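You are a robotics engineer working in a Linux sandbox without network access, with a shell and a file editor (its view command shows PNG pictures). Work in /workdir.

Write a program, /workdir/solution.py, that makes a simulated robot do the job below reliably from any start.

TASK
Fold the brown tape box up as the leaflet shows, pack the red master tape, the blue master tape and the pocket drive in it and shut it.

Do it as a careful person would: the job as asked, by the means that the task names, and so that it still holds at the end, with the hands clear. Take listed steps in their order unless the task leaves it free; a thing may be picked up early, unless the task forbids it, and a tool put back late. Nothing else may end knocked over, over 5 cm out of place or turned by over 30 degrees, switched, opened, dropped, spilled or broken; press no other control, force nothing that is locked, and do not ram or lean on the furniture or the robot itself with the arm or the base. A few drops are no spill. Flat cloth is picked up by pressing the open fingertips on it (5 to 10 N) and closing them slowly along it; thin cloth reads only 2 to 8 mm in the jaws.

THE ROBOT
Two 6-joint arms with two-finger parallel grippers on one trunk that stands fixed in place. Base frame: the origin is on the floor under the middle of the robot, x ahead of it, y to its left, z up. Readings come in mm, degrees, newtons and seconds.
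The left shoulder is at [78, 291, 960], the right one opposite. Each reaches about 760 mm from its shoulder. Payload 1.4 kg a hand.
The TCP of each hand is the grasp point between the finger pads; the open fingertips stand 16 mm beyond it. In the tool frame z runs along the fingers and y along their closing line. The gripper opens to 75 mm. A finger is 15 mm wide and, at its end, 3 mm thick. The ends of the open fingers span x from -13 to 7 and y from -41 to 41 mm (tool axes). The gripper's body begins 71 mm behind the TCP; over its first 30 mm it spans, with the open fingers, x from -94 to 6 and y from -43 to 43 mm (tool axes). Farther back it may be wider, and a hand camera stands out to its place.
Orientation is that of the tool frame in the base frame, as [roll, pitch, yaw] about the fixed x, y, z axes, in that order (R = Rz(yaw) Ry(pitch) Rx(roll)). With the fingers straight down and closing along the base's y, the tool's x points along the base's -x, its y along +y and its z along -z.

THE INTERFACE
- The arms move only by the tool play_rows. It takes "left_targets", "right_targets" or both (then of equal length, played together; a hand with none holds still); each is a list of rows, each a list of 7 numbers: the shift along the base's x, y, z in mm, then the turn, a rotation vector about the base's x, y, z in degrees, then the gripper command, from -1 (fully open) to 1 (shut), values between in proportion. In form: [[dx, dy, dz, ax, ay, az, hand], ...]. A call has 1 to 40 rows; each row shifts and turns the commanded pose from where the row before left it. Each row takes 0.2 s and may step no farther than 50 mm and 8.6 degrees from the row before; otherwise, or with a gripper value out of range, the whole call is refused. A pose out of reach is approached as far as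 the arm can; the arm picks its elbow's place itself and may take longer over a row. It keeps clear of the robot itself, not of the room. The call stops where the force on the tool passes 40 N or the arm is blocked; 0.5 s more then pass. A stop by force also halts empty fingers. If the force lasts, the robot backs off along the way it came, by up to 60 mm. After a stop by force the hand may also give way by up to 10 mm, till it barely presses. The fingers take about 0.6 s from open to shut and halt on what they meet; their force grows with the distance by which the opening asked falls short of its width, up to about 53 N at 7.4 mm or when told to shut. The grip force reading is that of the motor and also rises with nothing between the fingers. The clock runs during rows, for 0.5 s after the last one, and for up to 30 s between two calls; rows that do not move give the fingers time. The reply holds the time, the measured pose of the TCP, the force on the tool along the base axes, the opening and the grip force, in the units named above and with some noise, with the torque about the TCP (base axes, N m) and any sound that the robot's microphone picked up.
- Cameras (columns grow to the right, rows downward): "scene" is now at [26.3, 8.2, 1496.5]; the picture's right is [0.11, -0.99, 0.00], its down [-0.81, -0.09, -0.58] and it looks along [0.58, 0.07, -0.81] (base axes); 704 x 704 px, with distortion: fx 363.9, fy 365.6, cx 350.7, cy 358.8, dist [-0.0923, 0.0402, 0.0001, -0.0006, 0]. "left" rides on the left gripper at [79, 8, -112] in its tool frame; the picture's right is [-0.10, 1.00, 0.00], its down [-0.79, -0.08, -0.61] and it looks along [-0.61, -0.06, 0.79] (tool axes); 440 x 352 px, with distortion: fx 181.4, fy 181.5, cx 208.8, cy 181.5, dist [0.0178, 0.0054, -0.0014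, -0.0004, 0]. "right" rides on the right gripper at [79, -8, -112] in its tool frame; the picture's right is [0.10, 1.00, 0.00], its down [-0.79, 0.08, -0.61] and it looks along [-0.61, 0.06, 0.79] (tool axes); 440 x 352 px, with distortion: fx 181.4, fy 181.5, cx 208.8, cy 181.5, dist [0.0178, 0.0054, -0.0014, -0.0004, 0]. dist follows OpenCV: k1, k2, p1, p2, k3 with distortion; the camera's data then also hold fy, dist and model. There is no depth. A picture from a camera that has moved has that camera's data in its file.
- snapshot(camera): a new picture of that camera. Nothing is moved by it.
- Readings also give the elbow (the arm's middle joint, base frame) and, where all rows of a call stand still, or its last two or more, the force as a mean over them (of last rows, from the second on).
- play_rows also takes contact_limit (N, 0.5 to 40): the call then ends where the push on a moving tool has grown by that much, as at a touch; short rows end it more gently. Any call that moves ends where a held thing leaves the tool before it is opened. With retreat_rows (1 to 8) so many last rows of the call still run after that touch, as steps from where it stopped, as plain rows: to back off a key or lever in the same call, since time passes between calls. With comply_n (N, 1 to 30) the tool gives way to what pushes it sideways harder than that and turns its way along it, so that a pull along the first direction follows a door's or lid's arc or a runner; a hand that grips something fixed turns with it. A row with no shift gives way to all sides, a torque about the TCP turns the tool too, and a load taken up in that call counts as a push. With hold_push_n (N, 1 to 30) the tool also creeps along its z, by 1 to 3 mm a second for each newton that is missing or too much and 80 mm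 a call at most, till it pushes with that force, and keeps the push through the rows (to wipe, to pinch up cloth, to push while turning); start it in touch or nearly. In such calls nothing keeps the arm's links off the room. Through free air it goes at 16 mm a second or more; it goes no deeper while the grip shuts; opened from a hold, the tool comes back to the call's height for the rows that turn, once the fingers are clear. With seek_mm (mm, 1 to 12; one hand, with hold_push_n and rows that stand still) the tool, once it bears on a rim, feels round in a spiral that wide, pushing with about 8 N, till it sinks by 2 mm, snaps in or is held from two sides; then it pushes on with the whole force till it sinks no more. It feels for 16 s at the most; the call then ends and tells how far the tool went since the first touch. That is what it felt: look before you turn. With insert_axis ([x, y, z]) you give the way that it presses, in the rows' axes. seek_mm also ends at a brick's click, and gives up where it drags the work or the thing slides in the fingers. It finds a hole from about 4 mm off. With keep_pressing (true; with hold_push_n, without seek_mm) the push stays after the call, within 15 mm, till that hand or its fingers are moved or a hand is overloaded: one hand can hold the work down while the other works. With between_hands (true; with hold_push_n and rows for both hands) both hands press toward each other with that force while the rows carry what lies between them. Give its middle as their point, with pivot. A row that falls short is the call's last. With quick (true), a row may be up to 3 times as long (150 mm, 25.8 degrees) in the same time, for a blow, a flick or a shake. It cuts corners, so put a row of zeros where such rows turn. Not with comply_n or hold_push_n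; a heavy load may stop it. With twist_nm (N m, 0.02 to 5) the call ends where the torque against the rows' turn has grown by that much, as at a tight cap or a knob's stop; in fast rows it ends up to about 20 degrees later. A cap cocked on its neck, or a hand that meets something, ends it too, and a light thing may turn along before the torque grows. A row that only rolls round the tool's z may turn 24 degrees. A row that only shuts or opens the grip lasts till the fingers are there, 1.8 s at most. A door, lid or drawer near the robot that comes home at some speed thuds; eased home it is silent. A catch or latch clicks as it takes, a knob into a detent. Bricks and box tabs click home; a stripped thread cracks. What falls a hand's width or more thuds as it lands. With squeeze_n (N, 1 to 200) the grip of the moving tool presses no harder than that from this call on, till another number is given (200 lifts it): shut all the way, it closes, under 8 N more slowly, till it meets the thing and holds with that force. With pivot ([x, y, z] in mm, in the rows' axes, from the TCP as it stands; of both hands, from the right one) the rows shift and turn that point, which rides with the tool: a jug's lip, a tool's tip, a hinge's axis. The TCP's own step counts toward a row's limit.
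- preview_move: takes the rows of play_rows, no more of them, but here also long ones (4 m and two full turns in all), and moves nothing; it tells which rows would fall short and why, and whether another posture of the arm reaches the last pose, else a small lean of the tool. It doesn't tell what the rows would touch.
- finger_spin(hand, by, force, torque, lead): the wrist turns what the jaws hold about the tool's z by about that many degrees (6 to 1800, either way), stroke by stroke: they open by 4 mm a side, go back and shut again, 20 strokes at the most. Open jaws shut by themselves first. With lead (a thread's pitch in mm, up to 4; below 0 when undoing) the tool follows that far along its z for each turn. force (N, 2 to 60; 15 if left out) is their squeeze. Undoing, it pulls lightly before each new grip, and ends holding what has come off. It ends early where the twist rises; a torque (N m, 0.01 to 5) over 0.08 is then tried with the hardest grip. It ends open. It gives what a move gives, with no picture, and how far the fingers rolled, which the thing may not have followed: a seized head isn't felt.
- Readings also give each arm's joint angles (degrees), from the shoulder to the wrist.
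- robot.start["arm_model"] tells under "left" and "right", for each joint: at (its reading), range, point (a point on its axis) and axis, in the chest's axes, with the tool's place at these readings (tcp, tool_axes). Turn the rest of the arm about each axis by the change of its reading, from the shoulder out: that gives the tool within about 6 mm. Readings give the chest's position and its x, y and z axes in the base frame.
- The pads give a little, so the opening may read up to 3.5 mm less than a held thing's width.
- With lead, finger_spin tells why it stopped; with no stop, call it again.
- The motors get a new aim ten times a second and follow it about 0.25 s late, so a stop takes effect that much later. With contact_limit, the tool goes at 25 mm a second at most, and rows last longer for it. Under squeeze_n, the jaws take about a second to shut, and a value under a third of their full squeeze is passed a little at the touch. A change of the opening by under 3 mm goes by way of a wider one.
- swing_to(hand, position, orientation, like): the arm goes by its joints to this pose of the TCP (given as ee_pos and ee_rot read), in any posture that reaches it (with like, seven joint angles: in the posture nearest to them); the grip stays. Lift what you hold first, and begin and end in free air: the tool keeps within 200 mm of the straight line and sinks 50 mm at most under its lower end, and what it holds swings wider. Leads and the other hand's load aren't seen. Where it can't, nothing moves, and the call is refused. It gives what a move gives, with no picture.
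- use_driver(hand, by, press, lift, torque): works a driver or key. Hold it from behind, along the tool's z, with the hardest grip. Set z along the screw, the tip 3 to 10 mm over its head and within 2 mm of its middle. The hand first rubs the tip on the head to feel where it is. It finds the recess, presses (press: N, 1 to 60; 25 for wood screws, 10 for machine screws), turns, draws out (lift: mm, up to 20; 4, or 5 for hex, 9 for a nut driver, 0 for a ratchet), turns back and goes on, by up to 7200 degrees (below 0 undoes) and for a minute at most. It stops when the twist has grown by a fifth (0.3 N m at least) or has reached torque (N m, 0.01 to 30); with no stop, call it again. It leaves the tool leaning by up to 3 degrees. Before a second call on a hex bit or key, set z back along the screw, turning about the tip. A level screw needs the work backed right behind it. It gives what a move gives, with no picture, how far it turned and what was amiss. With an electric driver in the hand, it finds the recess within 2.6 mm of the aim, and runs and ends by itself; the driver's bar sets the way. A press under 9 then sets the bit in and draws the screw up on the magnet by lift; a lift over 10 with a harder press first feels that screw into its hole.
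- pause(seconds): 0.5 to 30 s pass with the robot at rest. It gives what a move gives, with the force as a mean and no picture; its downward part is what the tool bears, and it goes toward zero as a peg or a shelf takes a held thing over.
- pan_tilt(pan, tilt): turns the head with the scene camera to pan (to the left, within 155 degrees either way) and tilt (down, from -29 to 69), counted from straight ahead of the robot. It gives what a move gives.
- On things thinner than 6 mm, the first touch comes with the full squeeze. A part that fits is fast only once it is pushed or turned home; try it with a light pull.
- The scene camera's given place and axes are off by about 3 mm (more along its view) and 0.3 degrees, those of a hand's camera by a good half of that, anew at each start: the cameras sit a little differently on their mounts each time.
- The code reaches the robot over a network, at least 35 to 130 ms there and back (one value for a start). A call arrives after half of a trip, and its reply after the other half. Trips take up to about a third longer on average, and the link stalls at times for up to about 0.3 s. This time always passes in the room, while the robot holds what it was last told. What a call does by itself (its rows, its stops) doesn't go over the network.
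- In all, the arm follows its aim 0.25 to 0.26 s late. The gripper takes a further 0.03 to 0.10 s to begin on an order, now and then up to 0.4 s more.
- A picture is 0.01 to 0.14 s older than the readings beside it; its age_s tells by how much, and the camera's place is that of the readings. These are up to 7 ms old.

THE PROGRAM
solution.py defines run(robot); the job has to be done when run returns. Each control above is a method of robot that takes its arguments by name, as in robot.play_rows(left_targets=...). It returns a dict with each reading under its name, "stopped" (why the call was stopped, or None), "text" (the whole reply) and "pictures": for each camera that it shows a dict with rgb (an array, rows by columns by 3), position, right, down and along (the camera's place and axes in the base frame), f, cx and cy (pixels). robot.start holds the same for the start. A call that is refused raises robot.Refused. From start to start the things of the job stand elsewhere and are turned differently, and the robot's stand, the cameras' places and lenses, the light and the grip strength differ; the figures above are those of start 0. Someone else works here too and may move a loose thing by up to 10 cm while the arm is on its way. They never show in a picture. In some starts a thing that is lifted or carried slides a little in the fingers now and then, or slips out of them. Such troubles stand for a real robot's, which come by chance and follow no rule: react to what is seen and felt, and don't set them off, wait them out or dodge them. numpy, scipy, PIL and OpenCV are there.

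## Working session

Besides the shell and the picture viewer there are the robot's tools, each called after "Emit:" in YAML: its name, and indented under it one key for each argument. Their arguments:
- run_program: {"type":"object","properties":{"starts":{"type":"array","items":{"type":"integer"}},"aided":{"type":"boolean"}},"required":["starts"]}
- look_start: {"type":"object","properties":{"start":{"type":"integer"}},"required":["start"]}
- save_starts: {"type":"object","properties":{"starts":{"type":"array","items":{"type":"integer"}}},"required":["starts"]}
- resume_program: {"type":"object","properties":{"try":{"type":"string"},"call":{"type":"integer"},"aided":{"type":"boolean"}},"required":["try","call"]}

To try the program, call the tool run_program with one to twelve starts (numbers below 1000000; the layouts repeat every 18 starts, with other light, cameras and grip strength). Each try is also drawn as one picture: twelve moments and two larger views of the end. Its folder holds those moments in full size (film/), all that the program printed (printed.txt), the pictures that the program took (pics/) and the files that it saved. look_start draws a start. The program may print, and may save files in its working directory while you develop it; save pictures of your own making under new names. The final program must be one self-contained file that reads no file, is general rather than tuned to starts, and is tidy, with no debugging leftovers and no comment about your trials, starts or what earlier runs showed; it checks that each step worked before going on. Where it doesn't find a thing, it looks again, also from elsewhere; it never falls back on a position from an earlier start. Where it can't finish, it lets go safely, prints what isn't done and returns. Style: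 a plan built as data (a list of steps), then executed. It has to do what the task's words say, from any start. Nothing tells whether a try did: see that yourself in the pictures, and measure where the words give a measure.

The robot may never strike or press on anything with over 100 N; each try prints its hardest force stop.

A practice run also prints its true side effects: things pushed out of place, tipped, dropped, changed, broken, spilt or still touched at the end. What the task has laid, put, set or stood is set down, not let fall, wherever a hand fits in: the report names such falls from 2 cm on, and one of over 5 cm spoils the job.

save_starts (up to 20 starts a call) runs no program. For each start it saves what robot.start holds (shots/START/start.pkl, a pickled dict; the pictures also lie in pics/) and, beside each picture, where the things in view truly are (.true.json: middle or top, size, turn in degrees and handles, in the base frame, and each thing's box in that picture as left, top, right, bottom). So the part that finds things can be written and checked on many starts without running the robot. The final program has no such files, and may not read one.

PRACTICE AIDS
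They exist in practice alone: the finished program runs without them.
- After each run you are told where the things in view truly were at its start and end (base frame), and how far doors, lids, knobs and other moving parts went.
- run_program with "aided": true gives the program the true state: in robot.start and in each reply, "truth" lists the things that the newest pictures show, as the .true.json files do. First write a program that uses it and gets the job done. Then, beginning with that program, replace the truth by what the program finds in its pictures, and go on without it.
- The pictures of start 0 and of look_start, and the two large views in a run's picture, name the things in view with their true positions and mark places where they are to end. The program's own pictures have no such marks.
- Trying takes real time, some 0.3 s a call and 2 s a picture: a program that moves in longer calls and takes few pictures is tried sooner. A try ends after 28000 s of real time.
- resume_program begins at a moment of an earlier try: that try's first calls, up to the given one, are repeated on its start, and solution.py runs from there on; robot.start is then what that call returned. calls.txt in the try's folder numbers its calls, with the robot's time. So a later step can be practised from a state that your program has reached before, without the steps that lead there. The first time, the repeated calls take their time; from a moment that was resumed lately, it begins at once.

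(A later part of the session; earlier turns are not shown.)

```bash
cd /workdir; cat src/p1_core.py src/p2_rig.py src/p3_box.py
```

```text
import copy
import re

import numpy as np
import cv2
from scipy.spatial.transform import Rotation
from scipy.ndimage import map_coordinates

X, Y, Z = np.eye(3)
HANDS = ("left", "right")


def vec(*values):
    return np.array(values, float)


def unit(v):
    v = np.asarray(v, float)
    return v / (np.linalg.norm(v) + 1e-12)


def turn(rotvec):
    """Rotation matrix of a rotation vector in degrees."""
    return cv2.Rodrigues(np.radians(np.asarray(rotvec, float)))[0]


def turn_of(matrix):
    """Rotation vector, in degrees, of a rotation matrix."""
    return Rotation.from_matrix(matrix).as_rotvec(degrees=True)


def rx(a):
    return turn(X * a)


def ry(a):
    return turn(Y * a)


def rz(a):
    return turn(Z * a)


def sind(a):
    return np.sin(np.radians(a))


def cosd(a):
    return np.cos(np.radians(a))


def atan2d(y, x):
    return np.degrees(np.arctan2(y, x))


def wrap(a, period=360.0):
    return (a + period / 2) % period - period / 2


DOWN = np.diag([-1.0, 1.0, -1.0])


# ---------------------------------------------------------------- arm kinematics

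SHOULDER_OUT, UPPER_ARM, FOREARM, ELBOW_BEND, WRIST = 20.0, 264.0, 252.2, 13.76, 74.0
TCP_FROM_WRIST = vec(44.0, 0, 166.3)
JOINT_LOW = vec(-100, -60, 24, -84.5, 6, -114.5)
JOINT_HIGH = vec(100, 112, 168, 84.5, 174, 114.5)


def side_of(hand):
    return 1.0 if hand == "left" else -1.0


def shoulder(hand):
    return vec(60, 300 * side_of(hand), 960)


def forward(hand, q):
    """TCP, tool axes, and a point and the axis of each joint."""
    s = side_of(hand)
    plane = rz(-s * q[0])
    p2 = shoulder(hand) + plane @ X * SHOULDER_OUT
    along = lambda a: plane @ vec(sind(a), 0, cosd(a))
    p3 = p2 + UPPER_ARM * along(q[1])
    p4 = p3 + FOREARM * along(q[1] + q[2] - ELBOW_BEND)
    pitch = q[1] + q[2] + q[3]
    p5 = p4 + WRIST * along(pitch)
    wrist = plane @ ry(pitch)
    R = wrist @ rx(s * (90 - q[4])) @ rz(-s * q[5])
    axes = [-s * Z, plane @ Y, plane @ Y, plane @ Y, -s * wrist @ X, -s * R @ Z]
    return p5 + R @ TCP_FROM_WRIST, R, np.array([shoulder(hand), p2, p3, p4, p5, p5]), np.array(axes)


def inverse(hand, p, R):
    """Joint angles for a pose, and by how much (mm or degrees) the pose is beyond the limits."""
    s = side_of(hand)
    w = p - R @ TCP_FROM_WRIST - shoulder(hand)
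    azimuth = atan2d(w[1], w[0])
    local = rz(-azimuth) @ R
    pitch = atan2d(local[0, 2], local[2, 2]) % 360
    lean = -np.degrees(np.arcsin(np.clip(local[1, 2], -1, 1)))
    roll = atan2d(local[1, 0], local[1, 1])
    r = np.hypot(w[0], w[1]) - SHOULDER_OUT - WRIST * sind(pitch)
    h = w[2] - WRIST * cosd(pitch)
    d = np.hypot(r, h)
    bend = np.degrees(np.arccos(np.clip((d * d - UPPER_ARM ** 2 - FOREARM ** 2) / (2 * UPPER_ARM * FOREARM), -1, 1)))
    q2 = atan2d(r, h) - atan2d(FOREARM * sind(bend), UPPER_ARM + FOREARM * cosd(bend))
    q3 = bend + ELBOW_BEND
    q = vec(-s * azimuth, q2, q3, wrap(pitch - q2 - q3), 90 - s * lean, -s * roll)
    excess = max(np.max(JOINT_LOW - q), np.max(q - JOINT_HIGH)) + max(0.0, d - UPPER_ARM - FOREARM)
    return q, excess


def nearest_joints(hand, p, R, point):
    """Joint angles that put a point of the tool at p; its orientation gives way at the limits."""
    q, excess = inverse(hand, p - R @ point, R)
    if excess <= 0:
        return q
    q = np.clip(q, JOINT_LOW, JOINT_HIGH)
    for _ in range(25):
        tcp, now, at, axes = forward(hand, q)
        here = tcp + now @ point
        error = np.r_[p - here, 0.25 * turn_of(R @ now.T)]
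        J = np.vstack([np.radians(np.cross(axes, here - at)).T, 0.25 * axes.T])
        free = np.ones(6, bool)
        for _ in range(3):
            step = np.linalg.solve((J * free).T @ (J * free) + 0.02 * np.eye(6), (J * free).T @ error)
            free &= ~(((q <= JOINT_LOW) & (step < 0)) | ((q >= JOINT_HIGH) & (step > 0)))
        step *= free * min(1.0, 10 / (np.abs(step).max() + 1e-9))
        q = np.clip(q + step, JOINT_LOW, JOINT_HIGH)
        if np.abs(step).max() < 0.02:
            break
    return q


def weight_torques(hand, q):
    """Torque of the arm's own weight, in N m, about its three pitch joints."""
    tcp, R, at, axes = forward(hand, q)
    centres = np.array([(at[1] + at[2]) / 2, (at[2] + at[3]) / 2, at[4], tcp + R @ vec(-40, 0, -100)])
    weights = 9.81e-3 * vec(1.2, 0.9, 0.7, 0.9)
    outward = np.cross(axes[1], Z)
    return vec(*[weights[j:] @ ((centres[j:] - at[j + 1]) @ outward) for j in range(3)])


def bent(hand, q, errors):
    """True joint angles for read ones; errors holds six offsets and three compliances."""
    sag = np.zeros(6)
    sag[1:4] = errors[6:9] * weight_torques(hand, q)
    return q + errors[:6] + sag


def true_pose(hand, q, errors):
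    tcp, R, _, _ = forward(hand, bent(hand, q, errors))
    return tcp + errors[9:12], R


def joints_for(hand, p, R, point, errors):
    """Read joint angles at which a point of the tool is truly at p."""
    q = np.clip(inverse(hand, p - R @ point, R)[0], JOINT_LOW, JOINT_HIGH)
    for _ in range(2):
        tcp, axes, _, _ = forward(hand, q)
        true_tcp, true_axes = true_pose(hand, q, errors)
        shift = true_tcp + true_axes @ point - tcp - axes @ point
        q = nearest_joints(hand, p - shift, axes @ true_axes.T @ R, point)
    return q


class Frame:
    """An origin and axes in the base frame."""

    def __init__(self, origin, axes):
        self.origin, self.axes = np.asarray(origin, float), axes

    def at(self, x, y, z=0.0):
        return self.origin + self.axes @ vec(x, y, z)

    def local(self, points):
        return (points - self.origin) @ self.axes

    def world(self, points):
        return points @ self.axes.T + self.origin

    def seen_from(self, other):
        return Frame(other.local(self.origin), other.axes.T @ self.axes)

    def nudged(self, change):
        """Shifted and turned along its own axes."""
        return Frame(self.at(*change[:3]), self.axes @ turn(change[3:6]))

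    def child(self, x, y, yaw):
        return Frame(self.at(x, y), self.axes @ rz(yaw))


# ---------------------------------------------------------------- moving the arms

TABLE = 750.0
OPEN = 75.0
TIP = vec(0, 0, 16)
COMPLIANCE = vec(0.72, 0.72, 0.72, 5.7, 5.7, 5.7)       # degrees per N m
STICTION = vec(0.22, 0.33, 0.33, 0.22, 0.28, 0.3)       # degrees that a joint trails its order
FARTHEST = 108.0                                        # mm that an order may lie beyond the hand
PARKED = {"left": vec(190, 440, 990), "right": vec(190, -440, 990)}


class Trouble(Exception):
    """A step did not go as planned."""


class Stopped(Trouble):
    """A move ended early; the hands have let go and backed off."""


def fingertip(side, opening):
    """The inner edge of one fingertip in the tool frame; side is the sign of its y."""
    return vec(0, side * opening / 2, 16)


class Goal:
    """Where a point of the tool is to be, the opening ordered, and the forces to exert.

    The joints are soft, so a force is exerted by ordering them beyond the pose by what it bends them.
    loads lists pairs of a point of the tool and a force along the base axes.
    """

    def __init__(self, place, axes, opening, point=TIP, loads=(), pace=25.0, rows=1):
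        self.place, self.axes, self.opening, self.point = np.asarray(place, float), axes, opening, point
        self.force = sum((np.asarray(f, float) for _, f in loads), np.zeros(3))
        self.torque = sum((np.cross(axes @ (at - point), f) for at, f in loads), np.zeros(3))
        self.pace, self.rows = pace, rows

    def but(self, **changes):
        other = copy.copy(self)
        other.__dict__.update(changes)
        return other

    def about(self, point):
        """The same goal, told for another point of the tool."""
        shift = self.axes @ (point - self.point)
        return self.but(place=self.place + shift, point=point, torque=self.torque - np.cross(shift, self.force))

    def eased(self, rows=3):
        return self.but(force=np.zeros(3), torque=np.zeros(3), rows=rows)

    def toward(self, other, share):
        mixed = {name: getattr(self, name) + share * (getattr(other, name) - getattr(self, name))
                 for name in ("place", "opening", "point", "force", "torque")}
        return other.but(axes=turn(share * turn_of(other.axes @ self.axes.T)) @ self.axes, **mixed)


class Rig:
    """Moves the hands to true poses, given the errors of the arms' readings."""

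    def __init__(self, robot):
        self.robot = robot
        self.reading, self.carrying = robot.start, False
        self.errors = {hand: np.zeros(12) for hand in HANDS}
        self.ordered, self.wanted, self.drift, self.goal = {}, {}, {}, {}
        for hand in HANDS:
            self.restart(hand, min(OPEN, self.width(hand)))

    def restart(self, hand, opening):
        """Takes the measured pose for the ordered one."""
        self.ordered[hand] = self.wanted[hand] = self.joints(hand)
        self.drift[hand] = np.zeros(6)
        self.goal[hand] = Goal(self.where(hand), self.pose(hand)[1], opening)

    def joints(self, hand):
        return np.array(self.reading[hand + "_joint angles"])[[0, 1, 3, 4, 5, 6]]

    def width(self, hand):
        return self.reading[hand + "_grip_width"]

    def laden(self, hand):
        return self.carrying and hand == "right"

    def force(self, hand):
        return np.array(self.reading[hand + "_contact_force"])

    def pose(self, hand):
        return true_pose(hand, self.joints(hand), self.errors[hand])

    def where(self, hand, point=TIP):
        tcp, axes = self.pose(hand)
        return tcp + axes @ point

    def joints_at(self, hand, goal):
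        return joints_for(hand, goal.place, goal.axes, goal.point, self.errors[hand])

    def reaches(self, hand, goal, elbow=0.0):
        """Whether the arm can take a goal's pose with room left in its joints, and more of it in the elbow."""
        q = self.joints_at(hand, goal)
        return bool(np.all(q > JOINT_LOW + 1) and np.all(q < JOINT_HIGH - 1) and q[2] > JOINT_LOW[2] + elbow)

    def order_for(self, hand, goal):
        """The joint angles to order for a goal, allowing for its loads and for friction."""
        q = self.joints_at(hand, goal)
        self.drift[hand] = np.clip(self.drift[hand] + (q - self.wanted[hand]) / 0.6, -1, 1)
        self.wanted[hand] = q
        tcp, R, at, axes = forward(hand, q)
        torques = (np.cross(axes, tcp + R @ goal.point - at) @ goal.force + axes @ goal.torque) / 1000
        beyond = np.linalg.norm(forward(hand, q + COMPLIANCE * torques)[0] - tcp)
        return np.clip(q + COMPLIANCE * torques * min(1.0, FARTHEST / (beyond + 1e-9)) + STICTION * self.drift[hand], JOINT_LOW - 0.3, JOINT_HIGH + 0.3)

    def line(self, hand, goals):
        """Goals, one a row, along straight lines through the given ones."""
        steps, last = [], self.goal[hand]
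        for goal in goals:
            if np.abs(goal.point - last.point)[[0, 2]].max() > 0.1:
                last = last.about(goal.point)
            turned = np.linalg.norm(turn_of(goal.axes @ last.axes.T))
            moved = np.linalg.norm(goal.place - last.place)
            count = int(np.ceil(max(goal.rows, moved / goal.pace, turned / min(7.0, goal.pace / 2.5)) - 1e-6))
            steps += [last.toward(goal, i / count) for i in range(1, count + 1)]
            last = goal
        return steps

    def swing(self, hand, goal, height):
        """Goals that rise to a height over the table, turn the wrist the way that it can, and sink to a goal."""
        start = self.goal[hand].eased(1).about(goal.point)
        ends = [g.but(place=vec(*g.place[:2], max(g.place[2], TABLE + height)), pace=40.0) for g in (start, goal)]
        first, last = (self.joints_at(hand, g) for g in ends)
        count = int(np.ceil(max(1, np.linalg.norm(ends[1].place - ends[0].place) / 40, np.abs(last - first)[3:].max() / 7)))
        across = [ends[0].toward(ends[1], i / count).but(
            axes=true_pose(hand, first + (last - first) * i / count, self.errors[hand])[1], pace=45.0, rows=1)
            for i in range(1, count + 1)]
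        return ends[:1] * int(ends[0].place[2] > start.place[2] + 1) + across + [goal]

    def rows_for(self, steps):
        """The rows that take the hands through their steps together, and the step that each row belongs to."""
        rows, owners = {hand: [] for hand in steps}, []
        for i in range(max(map(len, steps.values()))):
            orders, parts = {}, 1
            for hand in steps:
                self.goal[hand] = steps[hand][min(i, len(steps[hand]) - 1)]
                orders[hand] = self.order_for(hand, self.goal[hand])
                (a, A), (b, B) = (forward(hand, q)[:2] for q in (self.ordered[hand], orders[hand]))
                parts = max(parts, int(np.ceil(max(np.linalg.norm(b - a) / 48, np.linalg.norm(turn_of(B @ A.T)) / 8.3))))
            for hand in steps:
                poses = [forward(hand, q)[:2] for q in np.linspace(self.ordered[hand], orders[hand], parts + 1)]
                grip = float(np.clip(1 - 2 * self.goal[hand].opening / OPEN, -1, 1))
                rows[hand] += [[*map(float, b - a), *map(float, turn_of(B @ A.T)), grip]
                               for (a, A), (b, B) in zip(poses, poses[1:])]
                self.ordered[hand] = orders[hand]
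            owners += [i] * parts
        return rows, owners

    def play(self, steps, squeeze):
        """Plays steps; after an early end it gives the reason and the steps that are left."""
        rows, owners = self.rows_for(steps)
        options = {} if squeeze is None else {"squeeze_n": squeeze}
        for i in range(0, len(owners), 40):
            self.reading = self.robot.play_rows(**{hand + "_targets": r[i:i + 40] for hand, r in rows.items()}, **options)
            for key, why in self.reading.items():
                if why and (key == "stopped" or "reach" in key):
                    self.ordered = {hand: self.joints(hand) for hand in HANDS}
                    row = re.search(r"row (\d+)", str(why))
                    reached = owners[min(i + int(row[1]) - 1, len(owners) - 1)] if row else 0
                    return str(why), {hand: steps.get(hand, [])[reached:] or [self.goal[hand]] for hand in HANDS}
        return None, None

    def move(self, squeeze=None, **ways):
        """Takes the hands through their lists of goals, together. Card that leaves the jaws is no reason to stop."""
        steps = {hand: self.line(hand, goals) for hand, goals in ways.items()}
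        for _ in range(4):
            why, steps = self.play(steps, squeeze)
            if not why:
                return
            if self.carrying or "left the tool" not in why:
                break
            say('  (left the tool)')  # DEV
        self.back_off()
        raise Stopped("a move was stopped: " + why)

    def back_off(self):
        """Lets go of the box, draws the hands back along their fingers and orders their poses anew."""
        for hand in HANDS:
            if self.where(hand)[2] < TABLE + 62:
                opening = 0 if self.laden(hand) else OPEN if self.width(hand) > 20 else 26
                here = self.goal[hand] = Goal(self.where(hand), self.pose(hand)[1], opening)
                back = here.but(place=here.place + 66 * unit(Z - 2 * here.axes[:, 2]), pace=14.0)
                self.play({hand: self.line(hand, [here.but(rows=3), back, back.but(rows=2)])}, 200)
        for hand in HANDS:
            q = np.clip(self.joints(hand), JOINT_LOW + 3, JOINT_HIGH - 3)
            tcp, axes, _, _ = forward(hand, q)
            tcp = vec(max(tcp[0], 245), tcp[1], tcp[2] + 8)
            try:
                self.reading = self.robot.swing_to(hand=hand, position=tcp.tolist(), like=np.insert(q, 2, 0).tolist(),
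                                                   orientation=Rotation.from_matrix(axes).as_euler("xyz", degrees=True).tolist())
                q = inverse(hand, tcp, axes)[0]
            except self.robot.Refused:
                q = self.ordered[hand]
            self.restart(hand, self.goal[hand].opening)
            self.ordered[hand] = q

    def go(self, hand, *goals, squeeze=None):
        self.move(squeeze, **{hand: goals})

    def travel(self, height=90.0, **goals):
        self.move(200, **{hand: self.swing(hand, goal, height) for hand, goal in goals.items()})

    def wait(self, seconds):
        self.reading = self.robot.pause(seconds=seconds)

    def park(self, *hands):
        self.travel(130.0, **{hand: Goal(PARKED[hand], DOWN, OPEN) for hand in hands})


# ---------------------------------------------------------------- the box

CARD = 3.0


def mirrored(half):
    return half + [(-x, y) for x, y in half[::-1]]


def box_panels():
    """For each panel of the flat blank: its parent, a point and the axis of its crease, and its outline.

    The box's x runs across it, away from the robot; its y runs from the front wall to the lid.
    """
    panels = {}

    def add(name, parent, pivot, axis, outline):
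        panels[name] = (parent, vec(*pivot, 0), vec(*axis, 0), np.array([(x, y, 0.0) for x, y in outline]))

    add("base", None, (0, 0), (1, 0), mirrored([(91.5, -97), (91.5, 96)]))
    add("front wall", "base", (0, -97), (-1, 0), mirrored([(93, -148), (93, -97)]))
    add("wall top", "front wall", (0, -148), (-1, 0), mirrored([(90, -154.5), (90, -148)]))
    add("inner wall", "wall top", (0, -154.5), (-1, 0),
        mirrored([(32, -204.5), (33, -207.5), (67, -207.5), (68, -204.5), (87, -204.5), (89.5, -154.5)]))
    add("back wall", "base", (0, 96), (1, 0), mirrored([(92, 96), (92, 147)]))
    add("lid", "back wall", (0, 147), (1, 0), mirrored([(87.5, 147), (87.5, 331)]))
    add("flap", "lid", (0, 331), (1, 0), mirrored([(82, 331), (71, 371)]))
    for s, name in ((1, "far"), (-1, "near")):
        def sided(outline):
            return [(s * x, y) for x, y in outline][::s]
        add(name + " side", "base", (s * 91.5, 0), (0, -s), sided([(91.5, -93.5), (143, -93.5), (143, 93), (91.5, 93)]))
        add(name + " front ear", name + " side", (0, -93.5), (-1, 0),
            sided([(94.5, -154), (131.5, -154), (141.5, -134), (141.5, -93.5), (94.5, -93.5)]))
        add(name + " back ear", name + " side", (0, 93), (1, 0),
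            sided([(94.5, 93), (141.1, 93), (141.1, 131.5), (131.3, 151), (94.5, 151)]))
        add(name + " wing", "lid", (s * 86.5, 0), (0, -s),
            sided([(86.5, 151), (104, 160), (119, 178), (130, 199), (130, 306), (86.5, 323)]))
    return panels


PANELS = box_panels()
CREASES = [name for name in PANELS if name != "base"]


def placed_panels(angles):
    """The frame of each panel's middle plane in the box's frame, for the angles of the creases."""
    frames = {"base": Frame(Z * CARD / 2, np.eye(3))}
    for name, angle in zip(CREASES, angles):
        parent, pivot, axis, _ = PANELS[name]
        bend, above = turn(axis * angle), frames[parent]
        frames[name] = Frame(above.origin + above.axes @ (pivot - bend @ pivot), above.axes @ bend)
    return frames


def rim_points(outline, step=6.0):
    """Points along an outline, with its direction at each."""
    points, directions = [], []
    for a, b in zip(outline, np.roll(outline, -1, 0)):
        length = np.linalg.norm(b - a)
        count = int(length / step)
        points += [a + (b - a) * (i + 0.5) / count for i in range(count)]
        directions += [(b - a) / length] * count
    return np.array(points), np.array(directions)


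RIMS = {name: rim_points(panel[3]) for name, panel in PANELS.items()}


def on_table(pose):
    return Frame(vec(*pose[:2], TABLE), rz(pose[2]))
```

Emit:
run_program:
  starts: [4,22,40]
  aided: true

```text
start 4: the program ran to its end; ended at 500 s after 263 calls; force stops 1, the hardest at 40 N; side effects: none; picture: runs/048_start4/film.png
truly, at the start (base frame, mm): brown tape box middle [394.0, 42.0, 752.0], turned 13.0 degrees; master tape middle [416.0, -272.0, 758.0], turned -10.0 degrees; brown tape box inside top [394.0, 43.0, 753.0], turned 13.0 degrees; master tape middle [473.0, -385.0, 758.0], turned -96.0 degrees; pocket drive middle [329.0, -387.0, 758.0], turned -90.0 degrees; brown tape box left side middle [280.0, 16.0, 752.0], turned to -0.0 degrees (shut 90.0, open 0.0); brown tape box left front ear middle [306.0, -103.0, 752.0], turned to -0.0 degrees (shut 90.0, open 0.0); brown tape box left back ear middle [253.0, 135.0, 752.0], turned to -0.0 degrees (shut 90.0, open 0.0); brown tape box front wall middle [420.0, -78.0, 752.0], turned to -0.0 degrees (shut 90.0, open 0.0); brown tape box wall top middle [427.0, -106.0, 752.0], turned to -0.0 degrees (shut 90.0, open 0.0); brown tape box inner wall middle [433.0, -134.0, 752.0], turned to 0.0 degrees (shut 90.0, open 0.0); brown tape box back wall middle [367.0, 161.0, 752.0], turned to -0.1 degrees (shut 90.0, open 0.0); brown tape box right side middle [508.0, 67.0, 752.0], turned to -0.0 degrees (shut 90.0, open 0.0); brown tape box right front ear middle [535.0, -52.0, 752.0], turned to -0.0 degrees (shut 90.0, open 0.0); brown tape box left lid wing middle [237.0, 256.0, 752.0], turned to 0.0 degrees (shut 90.0, open 0.0); brown tape box right back ear middle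 [482.0, 186.0, 752.0], turned to -0.0 degrees (shut 90.0, open 0.0)
truly, at the end (base frame, mm): brown tape box middle [376.0, 26.0, 751.0], turned 19.0 degrees; master tape middle [416.0, -272.0, 758.0], turned -10.0 degrees; brown tape box inside top [375.0, 28.0, 753.0], turned 19.0 degrees; master tape middle [473.0, -385.0, 758.0], turned -96.0 degrees; pocket drive middle [329.0, -387.0, 758.0], turned -90.0 degrees; brown tape box right side middle [467.0, 58.0, 777.0], turned to 79.0 degrees (shut 90.0, open 0.0); brown tape box right back ear middle [427.0, 173.0, 776.0], turned to -0.7 degrees (shut 90.0, open 0.0); brown tape box right front ear middle [507.0, -58.0, 776.0], turned to -0.7 degrees (shut 90.0, open 0.0); brown tape box back wall middle [336.0, 142.0, 751.0], turned to 0.0 degrees (shut 90.0, open 0.0); brown tape box front wall middle [416.0, -89.0, 752.0], turned to 0.2 degrees (shut 90.0, open 0.0); brown tape box left side middle [284.0, -6.0, 777.0], turned to 77.5 degrees (shut 90.0, open 0.0); brown tape box wall top middle [425.0, -117.0, 752.0], turned to -0.1 degrees (shut 90.0, open 0.0); brown tape box left back ear middle [244.0, 109.0, 776.0], turned to -1.1 degrees (shut 90.0, open 0.0); brown tape box inner wall middle [434.0, -144.0, 752.0], turned to -0.0 degrees (shut 90.0, open 0.0); brown tape box left front ear middle [324.0, -122.0, 776.0], turned to -1.0 degrees (shut 90.0, open 0.0); brown tape box right lid wing middle [382.0, 285.0, 771.0], turned to 79.3 degrees (shut 90.0, open 0.0)
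truly, parts that move: brown tape box left side turns from 90 (shut) to 0 (open) degrees: -0 at the start, -0 to 135.2 on the way, 77.5 at the end; brown tape box left front ear turns from 90 (shut) to 0 (open) degrees: -0 at the start, -1.8 to 0.1 on the way, -1 at the end; brown tape box left back ear turns from 90 (shut) to 0 (open) degrees: -0 at the start, -1.7 to -0 on the way, -1.1 at the end; brown tape box front wall turns from 90 (shut) to 0 (open) degrees: -0 at the start, -0 to 0.5 on the way, 0.2 at the end; brown tape box wall top turns from 90 (shut) to 0 (open) degrees: -0 at the start, -0.1 to -0 on the way, -0.1 at the end; brown tape box inner wall turns from 90 (shut) to 0 (open) degrees: 0 at the start, 0 to 0 on the way, -0 at the end; brown tape box back wall turns from 90 (shut) to 0 (open) degrees: -0.1 at the start, -0.1 to 0.2 on the way, 0 at the end; brown tape box right side turns from 90 (shut) to 0 (open) degrees: -0 at the start, -0 to 134.6 on the way, 79 at the end
The box is folded, packed and shut.

start 22: the program ran to its end; ended at 518 s after 263 calls; force stops 1, the hardest at 40 N; side effects: none; picture: runs/048_start22/film.png
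truly, at the start (base frame, mm): brown tape box middle [394.0, 42.0, 752.0], turned 13.0 degrees; master tape middle [416.0, -272.0, 758.0], turned -10.0 degrees; brown tape box inside top [394.0, 43.0, 753.0], turned 13.0 degrees; master tape middle [473.0, -385.0, 758.0], turned -96.0 degrees; pocket drive middle [329.0, -387.0, 758.0], turned -90.0 degrees; brown tape box left side middle [280.0, 16.0, 752.0], turned to -0.0 degrees (shut 90.0, open 0.0); brown tape box left front ear middle [306.0, -103.0, 752.0], turned to -0.0 degrees (shut 90.0, open 0.0); brown tape box left back ear middle [253.0, 135.0, 752.0], turned to -0.0 degrees (shut 90.0, open 0.0); brown tape box front wall middle [420.0, -78.0, 752.0], turned to -0.0 degrees (shut 90.0, open 0.0); brown tape box wall top middle [427.0, -106.0, 752.0], turned to -0.0 degrees (shut 90.0, open 0.0); brown tape box back wall middle [367.0, 161.0, 752.0], turned to -0.1 degrees (shut 90.0, open 0.0); brown tape box inner wall middle [433.0, -134.0, 752.0], turned to 0.0 degrees (shut 90.0, open 0.0); brown tape box right side middle [508.0, 67.0, 752.0], turned to -0.0 degrees (shut 90.0, open 0.0); brown tape box right front ear middle [535.0, -52.0, 752.0], turned to -0.0 degrees (shut 90.0, open 0.0); brown tape box left lid wing middle [237.0, 256.0, 752.0], turned to 0.0 degrees (shut 90.0, open 0.0); brown tape box right back ear middle [482.0, 186.0, 752.0], turned to -0.0 degrees (shut 90.0, open 0.0)
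truly, at the end (base frame, mm): brown tape box middle [387.0, 34.0, 752.0], turned 17.0 degrees; master tape middle [416.0, -272.0, 758.0], turned -10.0 degrees; brown tape box inside top [387.0, 36.0, 753.0], turned 17.0 degrees; master tape middle [473.0, -385.0, 758.0], turned -96.0 degrees; pocket drive middle [329.0, -387.0, 758.0], turned -90.0 degrees; brown tape box right side middle [481.0, 64.0, 776.0], turned to 75.1 degrees (shut 90.0, open 0.0); brown tape box right back ear middle [444.0, 180.0, 776.0], turned to -0.0 degrees (shut 90.0, open 0.0); brown tape box right front ear middle [517.0, -53.0, 776.0], turned to -0.1 degrees (shut 90.0, open 0.0); brown tape box back wall middle [351.0, 151.0, 752.0], turned to -0.0 degrees (shut 90.0, open 0.0); brown tape box front wall middle [424.0, -82.0, 752.0], turned to 0.2 degrees (shut 90.0, open 0.0); brown tape box left side middle [295.0, 6.0, 777.0], turned to 77.9 degrees (shut 90.0, open 0.0); brown tape box wall top middle [432.0, -110.0, 752.0], turned to -0.1 degrees (shut 90.0, open 0.0); brown tape box left back ear middle [258.0, 122.0, 776.0], turned to -0.3 degrees (shut 90.0, open 0.0); brown tape box inner wall middle [441.0, -137.0, 752.0], turned to -0.1 degrees (shut 90.0, open 0.0); brown tape box left front ear middle [331.0, -111.0, 776.0], turned to -0.3 degrees (shut 90.0, open 0.0); brown tape box lid middle [316.0, 263.0, 751.0], turned to 0.0 degrees (shut 90.0, open 0.0)
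truly, parts that move: brown tape box left side turns from 90 (shut) to 0 (open) degrees: -0 at the start, -0 to 134.3 on the way, 77.9 at the end; brown tape box left front ear turns from 90 (shut) to 0 (open) degrees: -0 at the start, -0.4 to -0 on the way, -0.3 at the end; brown tape box left back ear turns from 90 (shut) to 0 (open) degrees: -0 at the start, -0.4 to 0.1 on the way, -0.3 at the end; brown tape box front wall turns from 90 (shut) to 0 (open) degrees: -0 at the start, -0 to 0.4 on the way, 0.2 at the end; brown tape box wall top turns from 90 (shut) to 0 (open) degrees: -0 at the start, -0.1 to -0 on the way, -0.1 at the end; brown tape box back wall turns from 90 (shut) to 0 (open) degrees: -0.1 at the start, -0.1 to 0.1 on the way, -0 at the end; brown tape box inner wall turns from 90 (shut) to 0 (open) degrees: 0 at the start, -0.1 to 0 on the way, -0.1 at the end; brown tape box right side turns from 90 (shut) to 0 (open) degrees: -0 at the start, -0 to 134.1 on the way, 75.1 at the end
The box is folded, packed and shut.

start 40: the program ran to its end; ended at 540 s after 263 calls; force stops 0; side effects: none; picture: runs/048_start40/film.png
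truly, at the start (base frame, mm): brown tape box middle [394.0, 42.0, 752.0], turned 13.0 degrees; master tape middle [416.0, -272.0, 758.0], turned -10.0 degrees; brown tape box inside top [394.0, 43.0, 753.0], turned 13.0 degrees; master tape middle [473.0, -385.0, 758.0], turned -96.0 degrees; pocket drive middle [329.0, -387.0, 758.0], turned -90.0 degrees; brown tape box left side middle [280.0, 16.0, 752.0], turned to -0.0 degrees (shut 90.0, open 0.0); brown tape box left front ear middle [306.0, -103.0, 752.0], turned to -0.0 degrees (shut 90.0, open 0.0); brown tape box left back ear middle [253.0, 135.0, 752.0], turned to -0.0 degrees (shut 90.0, open 0.0); brown tape box front wall middle [420.0, -78.0, 752.0], turned to -0.0 degrees (shut 90.0, open 0.0); brown tape box wall top middle [427.0, -106.0, 752.0], turned to -0.0 degrees (shut 90.0, open 0.0); brown tape box back wall middle [367.0, 161.0, 752.0], turned to -0.1 degrees (shut 90.0, open 0.0); brown tape box inner wall middle [433.0, -134.0, 752.0], turned to 0.0 degrees (shut 90.0, open 0.0); brown tape box right side middle [508.0, 67.0, 752.0], turned to -0.0 degrees (shut 90.0, open 0.0); brown tape box right front ear middle [535.0, -53.0, 752.0], turned to -0.0 degrees (shut 90.0, open 0.0); brown tape box left lid wing middle [237.0, 255.0, 752.0], turned to 0.0 degrees (shut 90.0, open 0.0); brown tape box right back ear middle [482.0, 186.0, 752.0], turned to -0.0 degrees (shut 90.0, open 0.0)
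truly, at the end (base frame, mm): brown tape box middle [428.0, 36.0, 751.0], turned 11.0 degrees; master tape middle [416.0, -272.0, 758.0], turned -10.0 degrees; brown tape box inside top [427.0, 38.0, 753.0], turned 11.0 degrees; master tape middle [473.0, -385.0, 758.0], turned -96.0 degrees; pocket drive middle [329.0, -387.0, 758.0], turned -90.0 degrees; brown tape box right side middle [543.0, 60.0, 752.0], turned to 0.1 degrees (shut 90.0, open 0.0); brown tape box right back ear middle [518.0, 179.0, 752.0], turned to 1.0 degrees (shut 90.0, open 0.0); brown tape box back wall middle [403.0, 156.0, 752.0], turned to 0.0 degrees (shut 90.0, open 0.0); brown tape box right front ear middle [567.0, -60.0, 752.0], turned to 0.9 degrees (shut 90.0, open 0.0); brown tape box front wall middle [452.0, -83.0, 752.0], turned to 0.1 degrees (shut 90.0, open 0.0); brown tape box wall top middle [458.0, -112.0, 752.0], turned to -0.0 degrees (shut 90.0, open 0.0); brown tape box left side middle [317.0, 14.0, 766.0], turned to 34.5 degrees (shut 90.0, open 0.0); brown tape box right lid wing middle [485.0, 296.0, 752.0], turned to 0.4 degrees (shut 90.0, open 0.0); brown tape box inner wall middle [463.0, -140.0, 752.0], turned to -0.0 degrees (shut 90.0, open 0.0); brown tape box left back ear middle [293.0, 133.0, 766.0], turned to 0.3 degrees (shut 90.0, open 0.0); brown tape box lid middle [380.0, 271.0, 751.0], turned to -0.0 degrees (shut 90.0, open 0.0)
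truly, parts that move: brown tape box left side turns from 90 (shut) to 0 (open) degrees: -0 at the start, -0 to 70.4 on the way, 34.5 at the end; brown tape box left front ear turns from 90 (shut) to 0 (open) degrees: -0 at the start, -0 to 0.1 on the way, 0.1 at the end; brown tape box left back ear turns from 90 (shut) to 0 (open) degrees: -0 at the start, -0 to 0.5 on the way, 0.3 at the end; brown tape box front wall turns from 90 (shut) to 0 (open) degrees: -0 at the start, -0 to 0.5 on the way, 0.1 at the end; brown tape box wall top turns from 90 (shut) to 0 (open) degrees: -0 at the start, -0.1 to -0 on the way, -0 at the end; brown tape box back wall turns from 90 (shut) to 0 (open) degrees: -0.1 at the start, -0.1 to 0.1 on the way, 0 at the end; brown tape box inner wall turns from 90 (shut) to 0 (open) degrees: 0 at the start, -0.1 to 0 on the way, -0 at the end; brown tape box right side turns from 90 (shut) to 0 (open) degrees: -0 at the start, -0 to 1.2 on the way, 0.1 at the end
The box is folded, packed and shut.
```

```bash
cd /workdir; cat src/p5_job.py src/p6_fold.py
```

```text
# ---------------------------------------------------------------- what is known of the scene

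class Job:
    """The robot, and where the box and the things are."""

    def __init__(self, robot):
        self.rig = Rig(robot)
        self.eyes = Eyes(self.rig)
        self.items, self.packed, self.desk_edge = {}, [], None

    @property
    def box(self):
        return self.eyes.box

    def overview(self):
        """Finds the box with the head's camera, the hands out of the way."""
        self.rig.park(*HANDS)
        for amount in (0.3, 1.0):
            view = self.eyes.take("scene")
            self.eyes.doubt(amount)
            found = self.eyes.locate(view)
            check(self, view, found, 'overview')  # DEV
            if found:
                return view
        raise Trouble("the box is not to be seen")

    def find_items(self):
        """Finds the things that are not yet packed."""
        names = [name for name in ITEMS if name not in self.packed]
        view = self.overview()
        for name, (_, pose) in self.eyes.match(view, names, vec(500, -170), 380, 2.5, np.arange(0, 180, 6.0)).items():
            score, self.items[name] = self.eyes.refine(view, name, pose)
            check_item(self, view, name, score, self.items[name])  # DEV
            if score < 0.3:
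                raise Trouble("the %s is not to be seen" % name)

    def look(self, camera, crease=None, candidates=(None,)):
        """Brings the box's pose and the arm's errors up to date with a camera's picture."""
        view = self.eyes.take(camera)
        for amount in (0.12, 1.0):
            self.eyes.doubt(amount)
            found = self.eyes.fit(view, crease, candidates)
            check(self, view, found, crease or '')  # DEV
            if found:
                return
        raise Trouble("the box is not where it was")

    def approach(self, hand, aim, crease=None, candidates=(None,), height=75.0, cameras=None):
        """Takes a hand to the goal that aim gives, and looks, until the box is seen where it was taken to be."""
        for _ in range(3):
            goal = aim()
            self.rig.travel(height, **{hand: goal})
            for camera in cameras or [hand]:
                self.look(camera, crease, candidates)
            if np.linalg.norm(aim().place - goal.place) < 15:
                return
        raise Trouble("the box does not keep still")

    def station(self, purpose):
        """The pose of the box at which the hands reach what they have to, with the box well on the desk."""
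        if purpose == "folding":
            return vec(max(402, self.desk_edge + 60), 128, 12 if self.desk_edge < 175 else 6 if self.desk_edge < 275 else 0)
        return vec(max(400, self.desk_edge + 70), 15, 0)


def survey(job):
    """Finds the desk, the box and the things, and learns the arms' errors from the hands' views of the blank."""
    job.desk_edge = job.eyes.desk_edge(job.overview())
    say('desk', job.desk_edge)  # DEV
    for height, spin in ((140, 0), (100, 80)):
        job.rig.travel(**{hand: Goal(vec(340, y, TABLE + height), rz(-side_of(hand) * spin) @ DOWN, OPEN)
                          for hand, y in (("left", 230), ("right", -70))})
        for hand in HANDS:
            job.look(hand)
    job.find_items()


# ---------------------------------------------------------------- pressing and sliding

def press_down(goal, force):
    """Sinks gently from above a goal and builds up a push."""
    return [goal.but(place=goal.place + 12 * Z, pace=16.0), goal.but(pace=6.0), goal.but(force=-force * Z, rows=4)]


def lift_off(rig, hand, height=30.0):
    goal = rig.goal[hand].eased()
    rig.go(hand, goal, goal.but(place=goal.place + 8 * Z, rows=1), goal.but(place=goal.place + height * Z, rows=1, pace=25.0))


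def slide(rig, hand, goal, shift, push, grip):
    """Presses the fingertips on a flat thing and drags it along; grip is the share of the push that friction takes."""
    pulling = goal.but(force=push * (grip * unit(shift) - Z), rows=2)
    end = pulling.but(place=goal.place + shift, pace=12.0)
    rig.go(hand, *press_down(goal, push), pulling, end, end.but(rows=2))
    rig.go(hand, end.but(place=vec(*rig.where(hand, goal.point)[:2], goal.place[2]), force=-push * Z, rows=2))
    lift_off(rig, hand)


def hold_down(job, hand, y, push, lean):
    """Presses the shut fingertips on the box, the hand leaning away from the other one."""
    goal = lambda height: Goal(job.box.at(0, y, height), job.box.axes @ rx(-side_of(hand) * lean) @ DOWN, 0)
    job.approach(hand, lambda: goal(70))
    job.rig.go(hand, *press_down(goal(1), push))


def shift_box(job, pose):
    """Takes the box by a standing wall and slides it to a pose."""
    rig, eyes = job.rig, job.eyes

    def way(grip):
        _, x, y, spin = grip
        start = eyes.pose
        count = int(max(2, np.linalg.norm(pose[:2] - start[:2]) / 40, abs(pose[2] - start[2]) / 6))
        return [Goal(frame.at(x, y, 30), frame.axes @ rz(spin) @ DOWN, 0, pace=16.0)
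                for frame in map(on_table, np.linspace(start, pose, count + 1))]
    grips = [("right", 0, -94, 0), ("left", 0, -94, 0)] * int(eyes.angle("inner wall") > 60)
    grips += [(hand, side * 92, y, spin) for side, name in ((1, "far side"), (-1, "near side")) if eyes.angle(name) > 70
              for hand in HANDS for y in (30, 0, 55, -40) for spin in (-90, 90)]
    for _ in range(4):
        if np.all(np.abs(eyes.pose - pose) < (9, 14, 3.5)):
            return
        usable = [grip for grip in grips if all(rig.reaches(grip[0], goal, 8) and goal.place[0] > 255 for goal in way(grip))]
        if not usable:
            drag_box(job, pose)
            continue
        hand, first = usable[0][0], lambda: way(usable[0])[0]
        over = lambda: first().but(place=first().place + 45 * Z, opening=40)
        job.approach(hand, over)
        path = way(usable[0])
        rig.go(hand, over(), path[0].but(opening=40))
        rig.go(hand, path[0], path[0].but(rows=3), *path[1:], path[-1].but(rows=2))
        rig.go(hand, path[-1].but(opening=40, rows=2), path[-1].but(opening=40, place=path[-1].place + 45 * Z))
        eyes.moved(pose, 6.0)
        job.overview()
    raise Trouble("the box would not slide into place")


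def drag_box(job, pose):
    """Presses on the base and drags the box some way toward a pose."""
    rig = job.rig

    def goal(height):
        spot = job.box.at(0, 55, height)
        outward = atan2d(*(spot - shoulder("left"))[1::-1])
        leaning = [Goal(spot, rz(outward) @ ry(-lean) @ rz(-90) @ DOWN, 0) for lean in (0, 10, 20, 30, 40)]
        return next((goal for goal in leaning if rig.reaches("left", goal, 25)), leaning[-1])
    job.approach("left", lambda: goal(70))
    shift = on_table(pose).at(0, 55) - job.box.at(0, 55)
    slide(rig, "left", goal(1), shift * min(1.0, 130 / np.linalg.norm(shift)), 7.0, 0.55)
    job.eyes.moved(spread=30.0)
    job.overview()


def bring_box(job, purpose):
    shift_box(job, job.station(purpose))


# ---------------------------------------------------------------- folding panels up

PUSH, SEAT = 20.0, 15.0
FIRST_SQUEEZES = (9.0, 12.0, 10.0, 15.0)
PINCHES = {"far side": ((91.5, 10, 0), 51.5, -90), "near side": ((-91.5, -10, 180), 51.5, -90),
           "far wing": ((86.5, 255, 0), 43.5, -90), "near wing": ((-86.5, 255, 180), 43.5, -90),
           "flap": ((-35, 331, 90), 40.0, 0)}


class Pinch:
    """Folds a panel with one hand: one fingertip presses the card inside the crease, the other takes the panel's edge."""

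    def __init__(self, job, crease):
        self.job, self.rig, self.hand = job, job.rig, "left"
        self.spot, self.span, self.spin = PINCHES[crease]
        self.lean = None

    def goal(self, inset, tilt, width, order, push=0.0, inward=0.0, outer=0.0, height=0.0, **timing):
        """The inner fingertip stands inset from the crease; the hand leans inward by tilt."""
        frame, upright = self.job.box.child(*self.spot), self.job.box.axes @ rz(self.spin) @ DOWN
        out, along = frame.axes[:, 0], frame.axes[:, 1]
        tips = [fingertip(side * np.sign(upright[:, 1] @ out), width) for side in (-1, 1)]
        return Goal(frame.at(-inset, 0, height), turn(-tilt * along) @ upright, order, tips[0],
                    [(tips[0], -push * Z - inward * out), (tips[1], -outer * Z)], **timing)

    def lookout(self, angle):
        """From where the hand's camera tells best how steep the panel stands."""
        return self.goal(15 if angle < 50 else 60, 0, OPEN, OPEN, height=72)

    def possible(self):
        """Whether the arm reaches the panel where the box now lies; settles how far the hand will lean."""
        reaches = lambda inset, tilt: self.rig.reaches(self.hand, self.goal(inset, tilt, OPEN, OPEN), 10)
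        self.lean = next((lean for lean in (35.0, 32.0, 29.0) if reaches(18, lean) and reaches(60, lean)), None)
        return bool(self.lean) and reaches(18, -3) and self.goal(18, -3, OPEN, OPEN).about(TIP).place[0] > 280

    def width_for(self, inset, bend, tilt):
        """The opening at which the outer finger holds the panel at an angle, by its edge or, farther on, by its face."""
        if bend <= 90 + tilt:
            return self.span * cosd(bend - tilt) + inset * cosd(tilt) + 1.5 * sind(bend - 2 * tilt)
        return (inset * sind(bend) + 1.5 * cosd(bend) + 1.5) / sind(bend - tilt)

    def stroke(self, angle, final, squeeze):
        """Bends a panel on from its set angle, to final degrees if it stands steep enough; gives the angle aimed at."""
        rig, hand = self.rig, self.hand
        inset = min(60.0, OPEN - 5 - self.span * cosd(angle) - 7 * np.clip((angle - 15) / 30, 0, 1))
        seat = self.goal(inset, -3, OPEN, OPEN)
        rig.go(hand, seat.but(place=seat.place + 72 * Z), seat.but(place=seat.place + 9 * Z, pace=16.0), seat.but(pace=5.0),
               self.goal(inset, -3, OPEN, OPEN, SEAT, outer=4.0 * (angle < 8), rows=3), squeeze=200)
        if angle < 55:
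            tilt, bend = self.lift(angle, inset, squeeze)
            bends = np.linspace(bend + 5, min(final, 132), 3) if bend - tilt > 58 else []
        else:
            tilt, bends = self.lean, np.r_[np.linspace(angle + 10, 75 + self.lean, 5), np.linspace(90 + self.lean, final, 4)]
        way = []
        for bend in bends:
            lean = np.clip(bend - 65, 0, self.lean)
            width = min(rig.width(hand), self.width_for(inset, bend, lean))
            way.append(self.goal(inset, lean, width, width - 1, PUSH, 3, pace=12.0))
        if way:
            rig.goal[hand] = rig.goal[hand].but(opening=rig.width(hand) - 1)
            rig.go(hand, *way, way[-1].but(rows=10 if angle < 55 else 24), squeeze=25 if angle < 55 else 200)
            say('  over %.0f' % way[-1].opening, rig.width(hand), REC.angles())  # DEV
        self.leave(inset, tilt)
        return bend

    def lift(self, angle, inset, squeeze):
        """Squeezes a low panel's edge lightly and raises it by leaning the hand; gives the lean and the panel's angle."""
        rig, hand, way = self.rig, self.hand, []
        tilt, edge = 26.0 if angle < 2.5 else self.lean, self.span * cosd(angle)
        shut = self.goal(inset, -3, inset + edge, inset + edge - 12, SEAT, 2, 3.0 * (angle < 8))
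        rig.goal[hand] = rig.goal[hand].but(opening=shut.opening)
        rig.go(hand, shut.but(rows=3), shut.but(rows=1), squeeze=11)
        w0 = rig.width(hand)  # DEV
        extra = np.clip(rig.width(hand) - inset - edge, -6, 6)
        for lean in np.linspace(-3, tilt, 2 + int(tilt / 8)):
            bend = lean + np.degrees(np.arcsin(min(0.96, sind(angle) + inset / self.span * sind(lean))))
            width = self.width_for(inset, bend, lean) + extra
            way.append(self.goal(inset, lean, width, width - 7, PUSH, 4, pace=12.0 if angle < 2.5 else 8.0))
        rig.go(hand, way[0].but(rows=2), *way[1:], way[-1].but(rows=1 if angle < 12 else 6), squeeze=squeeze if angle < 8 else 7)
        say('  lift from %.0f S%d: w %.0f>%.0f (%.0f) want %.0f' % (angle, squeeze, w0, rig.width(hand), width, bend), REC.angles())  # DEV
        return tilt, bend

    def leave(self, inset, tilt):
        """Opens the jaws as the hand comes upright, so that the panel springs back freely."""
        width = self.rig.width(self.hand)
        self.rig.goal[self.hand] = self.goal(inset, tilt, width, width, PUSH * 0.8)
        self.rig.go(self.hand, self.goal(inset, tilt / 2, OPEN, OPEN, PUSH / 2, rows=4, pace=16.0),
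                    self.goal(inset, 0, OPEN, OPEN, rows=2, pace=16.0), self.goal(inset, -3, OPEN, OPEN, height=9),
                    self.goal(inset, -3, OPEN, OPEN, height=72), squeeze=200)


def fold_panel(job, crease, target, final):
    """Bends a panel over, stroke by stroke and in the end to final degrees, until it stays at an angle when let go."""
    pinch, eyes = Pinch(job, crease), job.eyes
    bend, full_strokes = 0.0, 0
    for count in range(20):
        before = max(0.0, eyes.angle(crease))
        likely = max(before, min(92, 0.62 * (bend - 13)))
        candidates = np.arange(likely + 4, min(before, 85) - 10, -9.0).clip(0)
        job.approach(pinch.hand, lambda: pinch.lookout(likely), crease, candidates, cameras=("scene", pinch.hand))
        angle = max(0.0, eyes.angle(crease))
        if angle >= target - 3 * max(0, full_strokes - 1):
            return
        if not pinch.possible():
            raise Trouble("the %s is out of reach" % crease)
        try:
            bend = pinch.stroke(angle, final + 4 * min(2, full_strokes), FIRST_SQUEEZES[count % 4])
            full_strokes += angle >= 55
        except Stopped as error:
            say('  stopped', str(error)[20:70], REC.angles())  # DEV
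            bend = angle + 50
        eyes.moved()
    raise Trouble("the %s does not stay up" % crease)


def fold_first_side(job):
    """Folds up whichever side the hand can work on, dragging the blank nearer if it reaches neither."""
    for _ in range(6):
        for crease in sorted(("near side", "far side"), key=lambda side: -round(job.eyes.angle(side) / 20)):
            if Pinch(job, crease).possible():
                return fold_panel(job, crease, 79, 150)
        drag_box(job, job.station("folding") + vec(20, 30, 0))
    raise Trouble("the sides are out of reach")


def fold_second_side(job):
    bring_box(job, "folding")
    fold_panel(job, min(("near side", "far side"), key=job.eyes.angle), 79, 150)


def fold_lid_panel(job, crease, target, final, purpose):
    bring_box(job, purpose)
    fold_panel(job, crease, target, final)


def fold_ears(job):
    bring_box(job, "folding")
    hold_down(job, "right", -185, 12, 35)
    for end, which in ((1, "back"), (-1, "front")):
        for side, where in ((1, "far"), (-1, "near")):
            fold_ear(job, "%s %s ear" % (where, which), side, end)
    lift_off(job.rig, "right", 50)


def fold_ear(job, crease, side, end, target=146.0):
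    """Grips an ear and turns it round its crease; side and end are the signs of its x and y."""
    rig, hand = job.rig, "left"
    sense, arm = side * end, 46.0 if side > 0 else 28.0

    def goal(angle, opening, height=28.0):
        place = vec(side * 92, end * 93.5, height) + rz(sense * angle) @ Y * end * arm
        return Goal(job.box.at(*place), job.box.axes @ rz(sense * (angle - 90)) @ DOWN, opening, pace=16.0)
    start = job.eyes.angle(crease) - 4
    if start > 60:
        return
    first = next((angle for angle in np.arange(start, 90, 3.0) if rig.reaches(hand, goal(angle, 0))), None)
    if first is None:
        raise Trouble("the %s is out of reach" % crease)
    wide = min(OPEN, 36 + first - start)
    job.approach(hand, lambda: goal(first, wide, 72))
    rig.go(hand, goal(first, wide, 72), goal(first, wide))
    rig.go(hand, goal(first, 0).but(rows=3), *[goal(angle, 0) for angle in np.linspace(first, target, 15)], goal(target, 0).but(rows=14))
    say('  ear %.0f' % first, rig.width(hand), REC.angles())  # DEV
    rig.go(hand, *[goal(angle, 0) for angle in np.linspace(target, 88, 5)[1:]], goal(84, 26).but(rows=2), goal(84, 26, 72).but(pace=25.0))
    job.eyes.folded(crease, 83, 5.0)
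    job.eyes.moved(spread=2.0)


# ---------------------------------------------------------------- the front wall

FLEX = 0.3      # mm that a fingertip gives way for each newton, unseen by the readings


def follow(job, hand, goals, gain=0.15, most=8.0, sideways=1.0):
    """Goes through goals one call at a time and adds force where the hand lags behind."""
    rig, extra = job.rig, np.zeros(3)
    for goal in goals:
        for _ in range(3):
            rig.go(hand, goal.but(force=goal.force + extra))
            lag = (goal.place + FLEX * (goal.force + extra) - rig.where(hand, goal.point)) * vec(sideways, sideways, 1)
            tell(job, hand, 'f%s' % (job.box.axes.T @ extra)[1:].round())  # DEV
            extra = np.clip(extra + gain * lag, -most, most)
            if np.linalg.norm(lag) < 7:
                break


def fold_front(job):
    bring_box(job, "folding")
    raise_front(job)
    hold_square(job)
    roll_front(job)
    held = job.rig.goal["left"]
    job.rig.go("left", held.but(opening=OPEN, rows=2))
    lift_off(job.rig, "left", 70)
    for crease in ("front wall", "wall top", "inner wall", "near front ear", "far front ear"):
        job.eyes.folded(crease, 90, 1.5)
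    job.overview()


def hold_square(job):
    """One left fingertip holds the base down while the other finger holds the near side upright, as a stop for the front wall."""
    def goal(height, width, push=0.0, **timing):
        axes = job.box.axes @ rx(-18) @ rz(-90) @ DOWN
        inner = fingertip(np.sign(axes[:, 1] @ job.box.axes[:, 0]), width)
        return Goal(job.box.at(-35, 45, height), axes, width, inner, [(inner, -push * Z)], **timing)
    job.approach("left", lambda: goal(72, OPEN))
    job.rig.go("left", goal(72, OPEN), goal(12, OPEN, pace=16.0), goal(1, OPEN, pace=6.0), goal(1, OPEN, 20, rows=4), goal(1, SQW, 20, rows=5))
    REC.snapshot(camera='left')  # DEV
    tell(job, 'left', 'square')  # DEV


SQW = 56


def raise_front(job):
    """The left hand lifts the box by an ear so that the right one gets under the inner wall."""
    rig = job.rig
    grip = lambda height, opening, roll=0: Goal(job.box.at(-64, -95.5, height), job.box.axes @ ry(roll) @ DOWN, opening)
    under = lambda y, z: Goal(job.box.at(-10, y, z), job.box.axes @ rx(52) @ DOWN, 0, pace=16.0)
    job.approach("right", lambda: under(-222, 60))
    job.approach("left", lambda: grip(72, 36))
    rig.move(left=[grip(28, 36), grip(28, 0).but(rows=3), grip(56, 0, 9).but(pace=10.0)], right=[under(-222, 6)])
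    tell(job, 'left', 'lifted')  # DEV
    rig.go("right", under(-188, 6))
    tell(job, 'right', 'under')  # DEV
    rig.go("left", grip(44, 0, 5).but(pace=8.0), grip(44, 30, 5).but(rows=2), grip(84, 30))
    job.eyes.folded("front wall", 4, 5.0)
    job.eyes.moved()


def roll_front(job):
    rig, box = job.rig, job.box

    def pushing(hinge, lever, angle, lean, width, force, slant=0.0):
        """The inner fingertip on the outer face of a wall that points along angle from the hinge."""
        along, normal = vec(0, -cosd(angle), sind(angle)), vec(0, sind(angle), cosd(angle))
        point = fingertip(1, width + 3)
        push = force * vec(0, sind(angle + slant), cosd(angle + slant))
        return Goal(box.at(*(vec(-10, *hinge) + lever * along - 3 * normal)), box.axes @ rx(lean) @ DOWN, width, point,
                    [(point, box.axes @ push)], pace=12.0)
    low, top = (-97, 1.5), (-94.5, 54)
    rig.go("right", *[pushing(low, 90, angle, lean, 0, 3) for angle, lean in ((8, 52), (20, 52), (32, 48), (44, 42))])
    tell(job, 'right', 'lift')  # DEV
    rig.go("right", *[pushing(low, 92, angle, 35, width, 3) for angle, width in ((56, 10), (68, 30), (80, 50), (92, 62))])
    tell(job, 'right', 'up')  # DEV
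    follow(job, "right", [pushing(top, 42, angle, lean, 62, 6.5, slant) for angle, lean, slant in
                          ((115, 30, 0), (135, 24, 10), (155, 18, 20), (172, 12, 8), (188, 7, -8))], sideways=0.5)
    REC.snapshot(camera='scene')  # DEV

    def closing(angle, push):
        width = 9.5 + 39 * -cosd(angle) + 3 * (angle < 260)
        outer, inner = fingertip(-1, width), fingertip(1, width)
        return Goal(box.at(-10, -99.5 - 2 * (angle < 240), 52.5 + 39 * sind(angle)), box.axes @ DOWN, width, outer, [(inner, -push * Z)], pace=8.0)
    follow(job, "right", [closing(angle, push) for angle, push in ((200, 10), (212, 10), (225, 9), (240, 7), (255, 5))], sideways=0.0)
    rig.go("right", closing(270, 2).but(opening=0, rows=3), closing(270, 2).but(opening=0, rows=4))
    tell(job, 'right', 'shut')  # DEV
    loose = closing(270, 0).about(TIP).but(opening=26, rows=3)
    rig.go("right", loose, loose.but(place=loose.place + 70 * Z, pace=25.0, rows=1))
    tell(job, 'right', 'off')  # DEV
```

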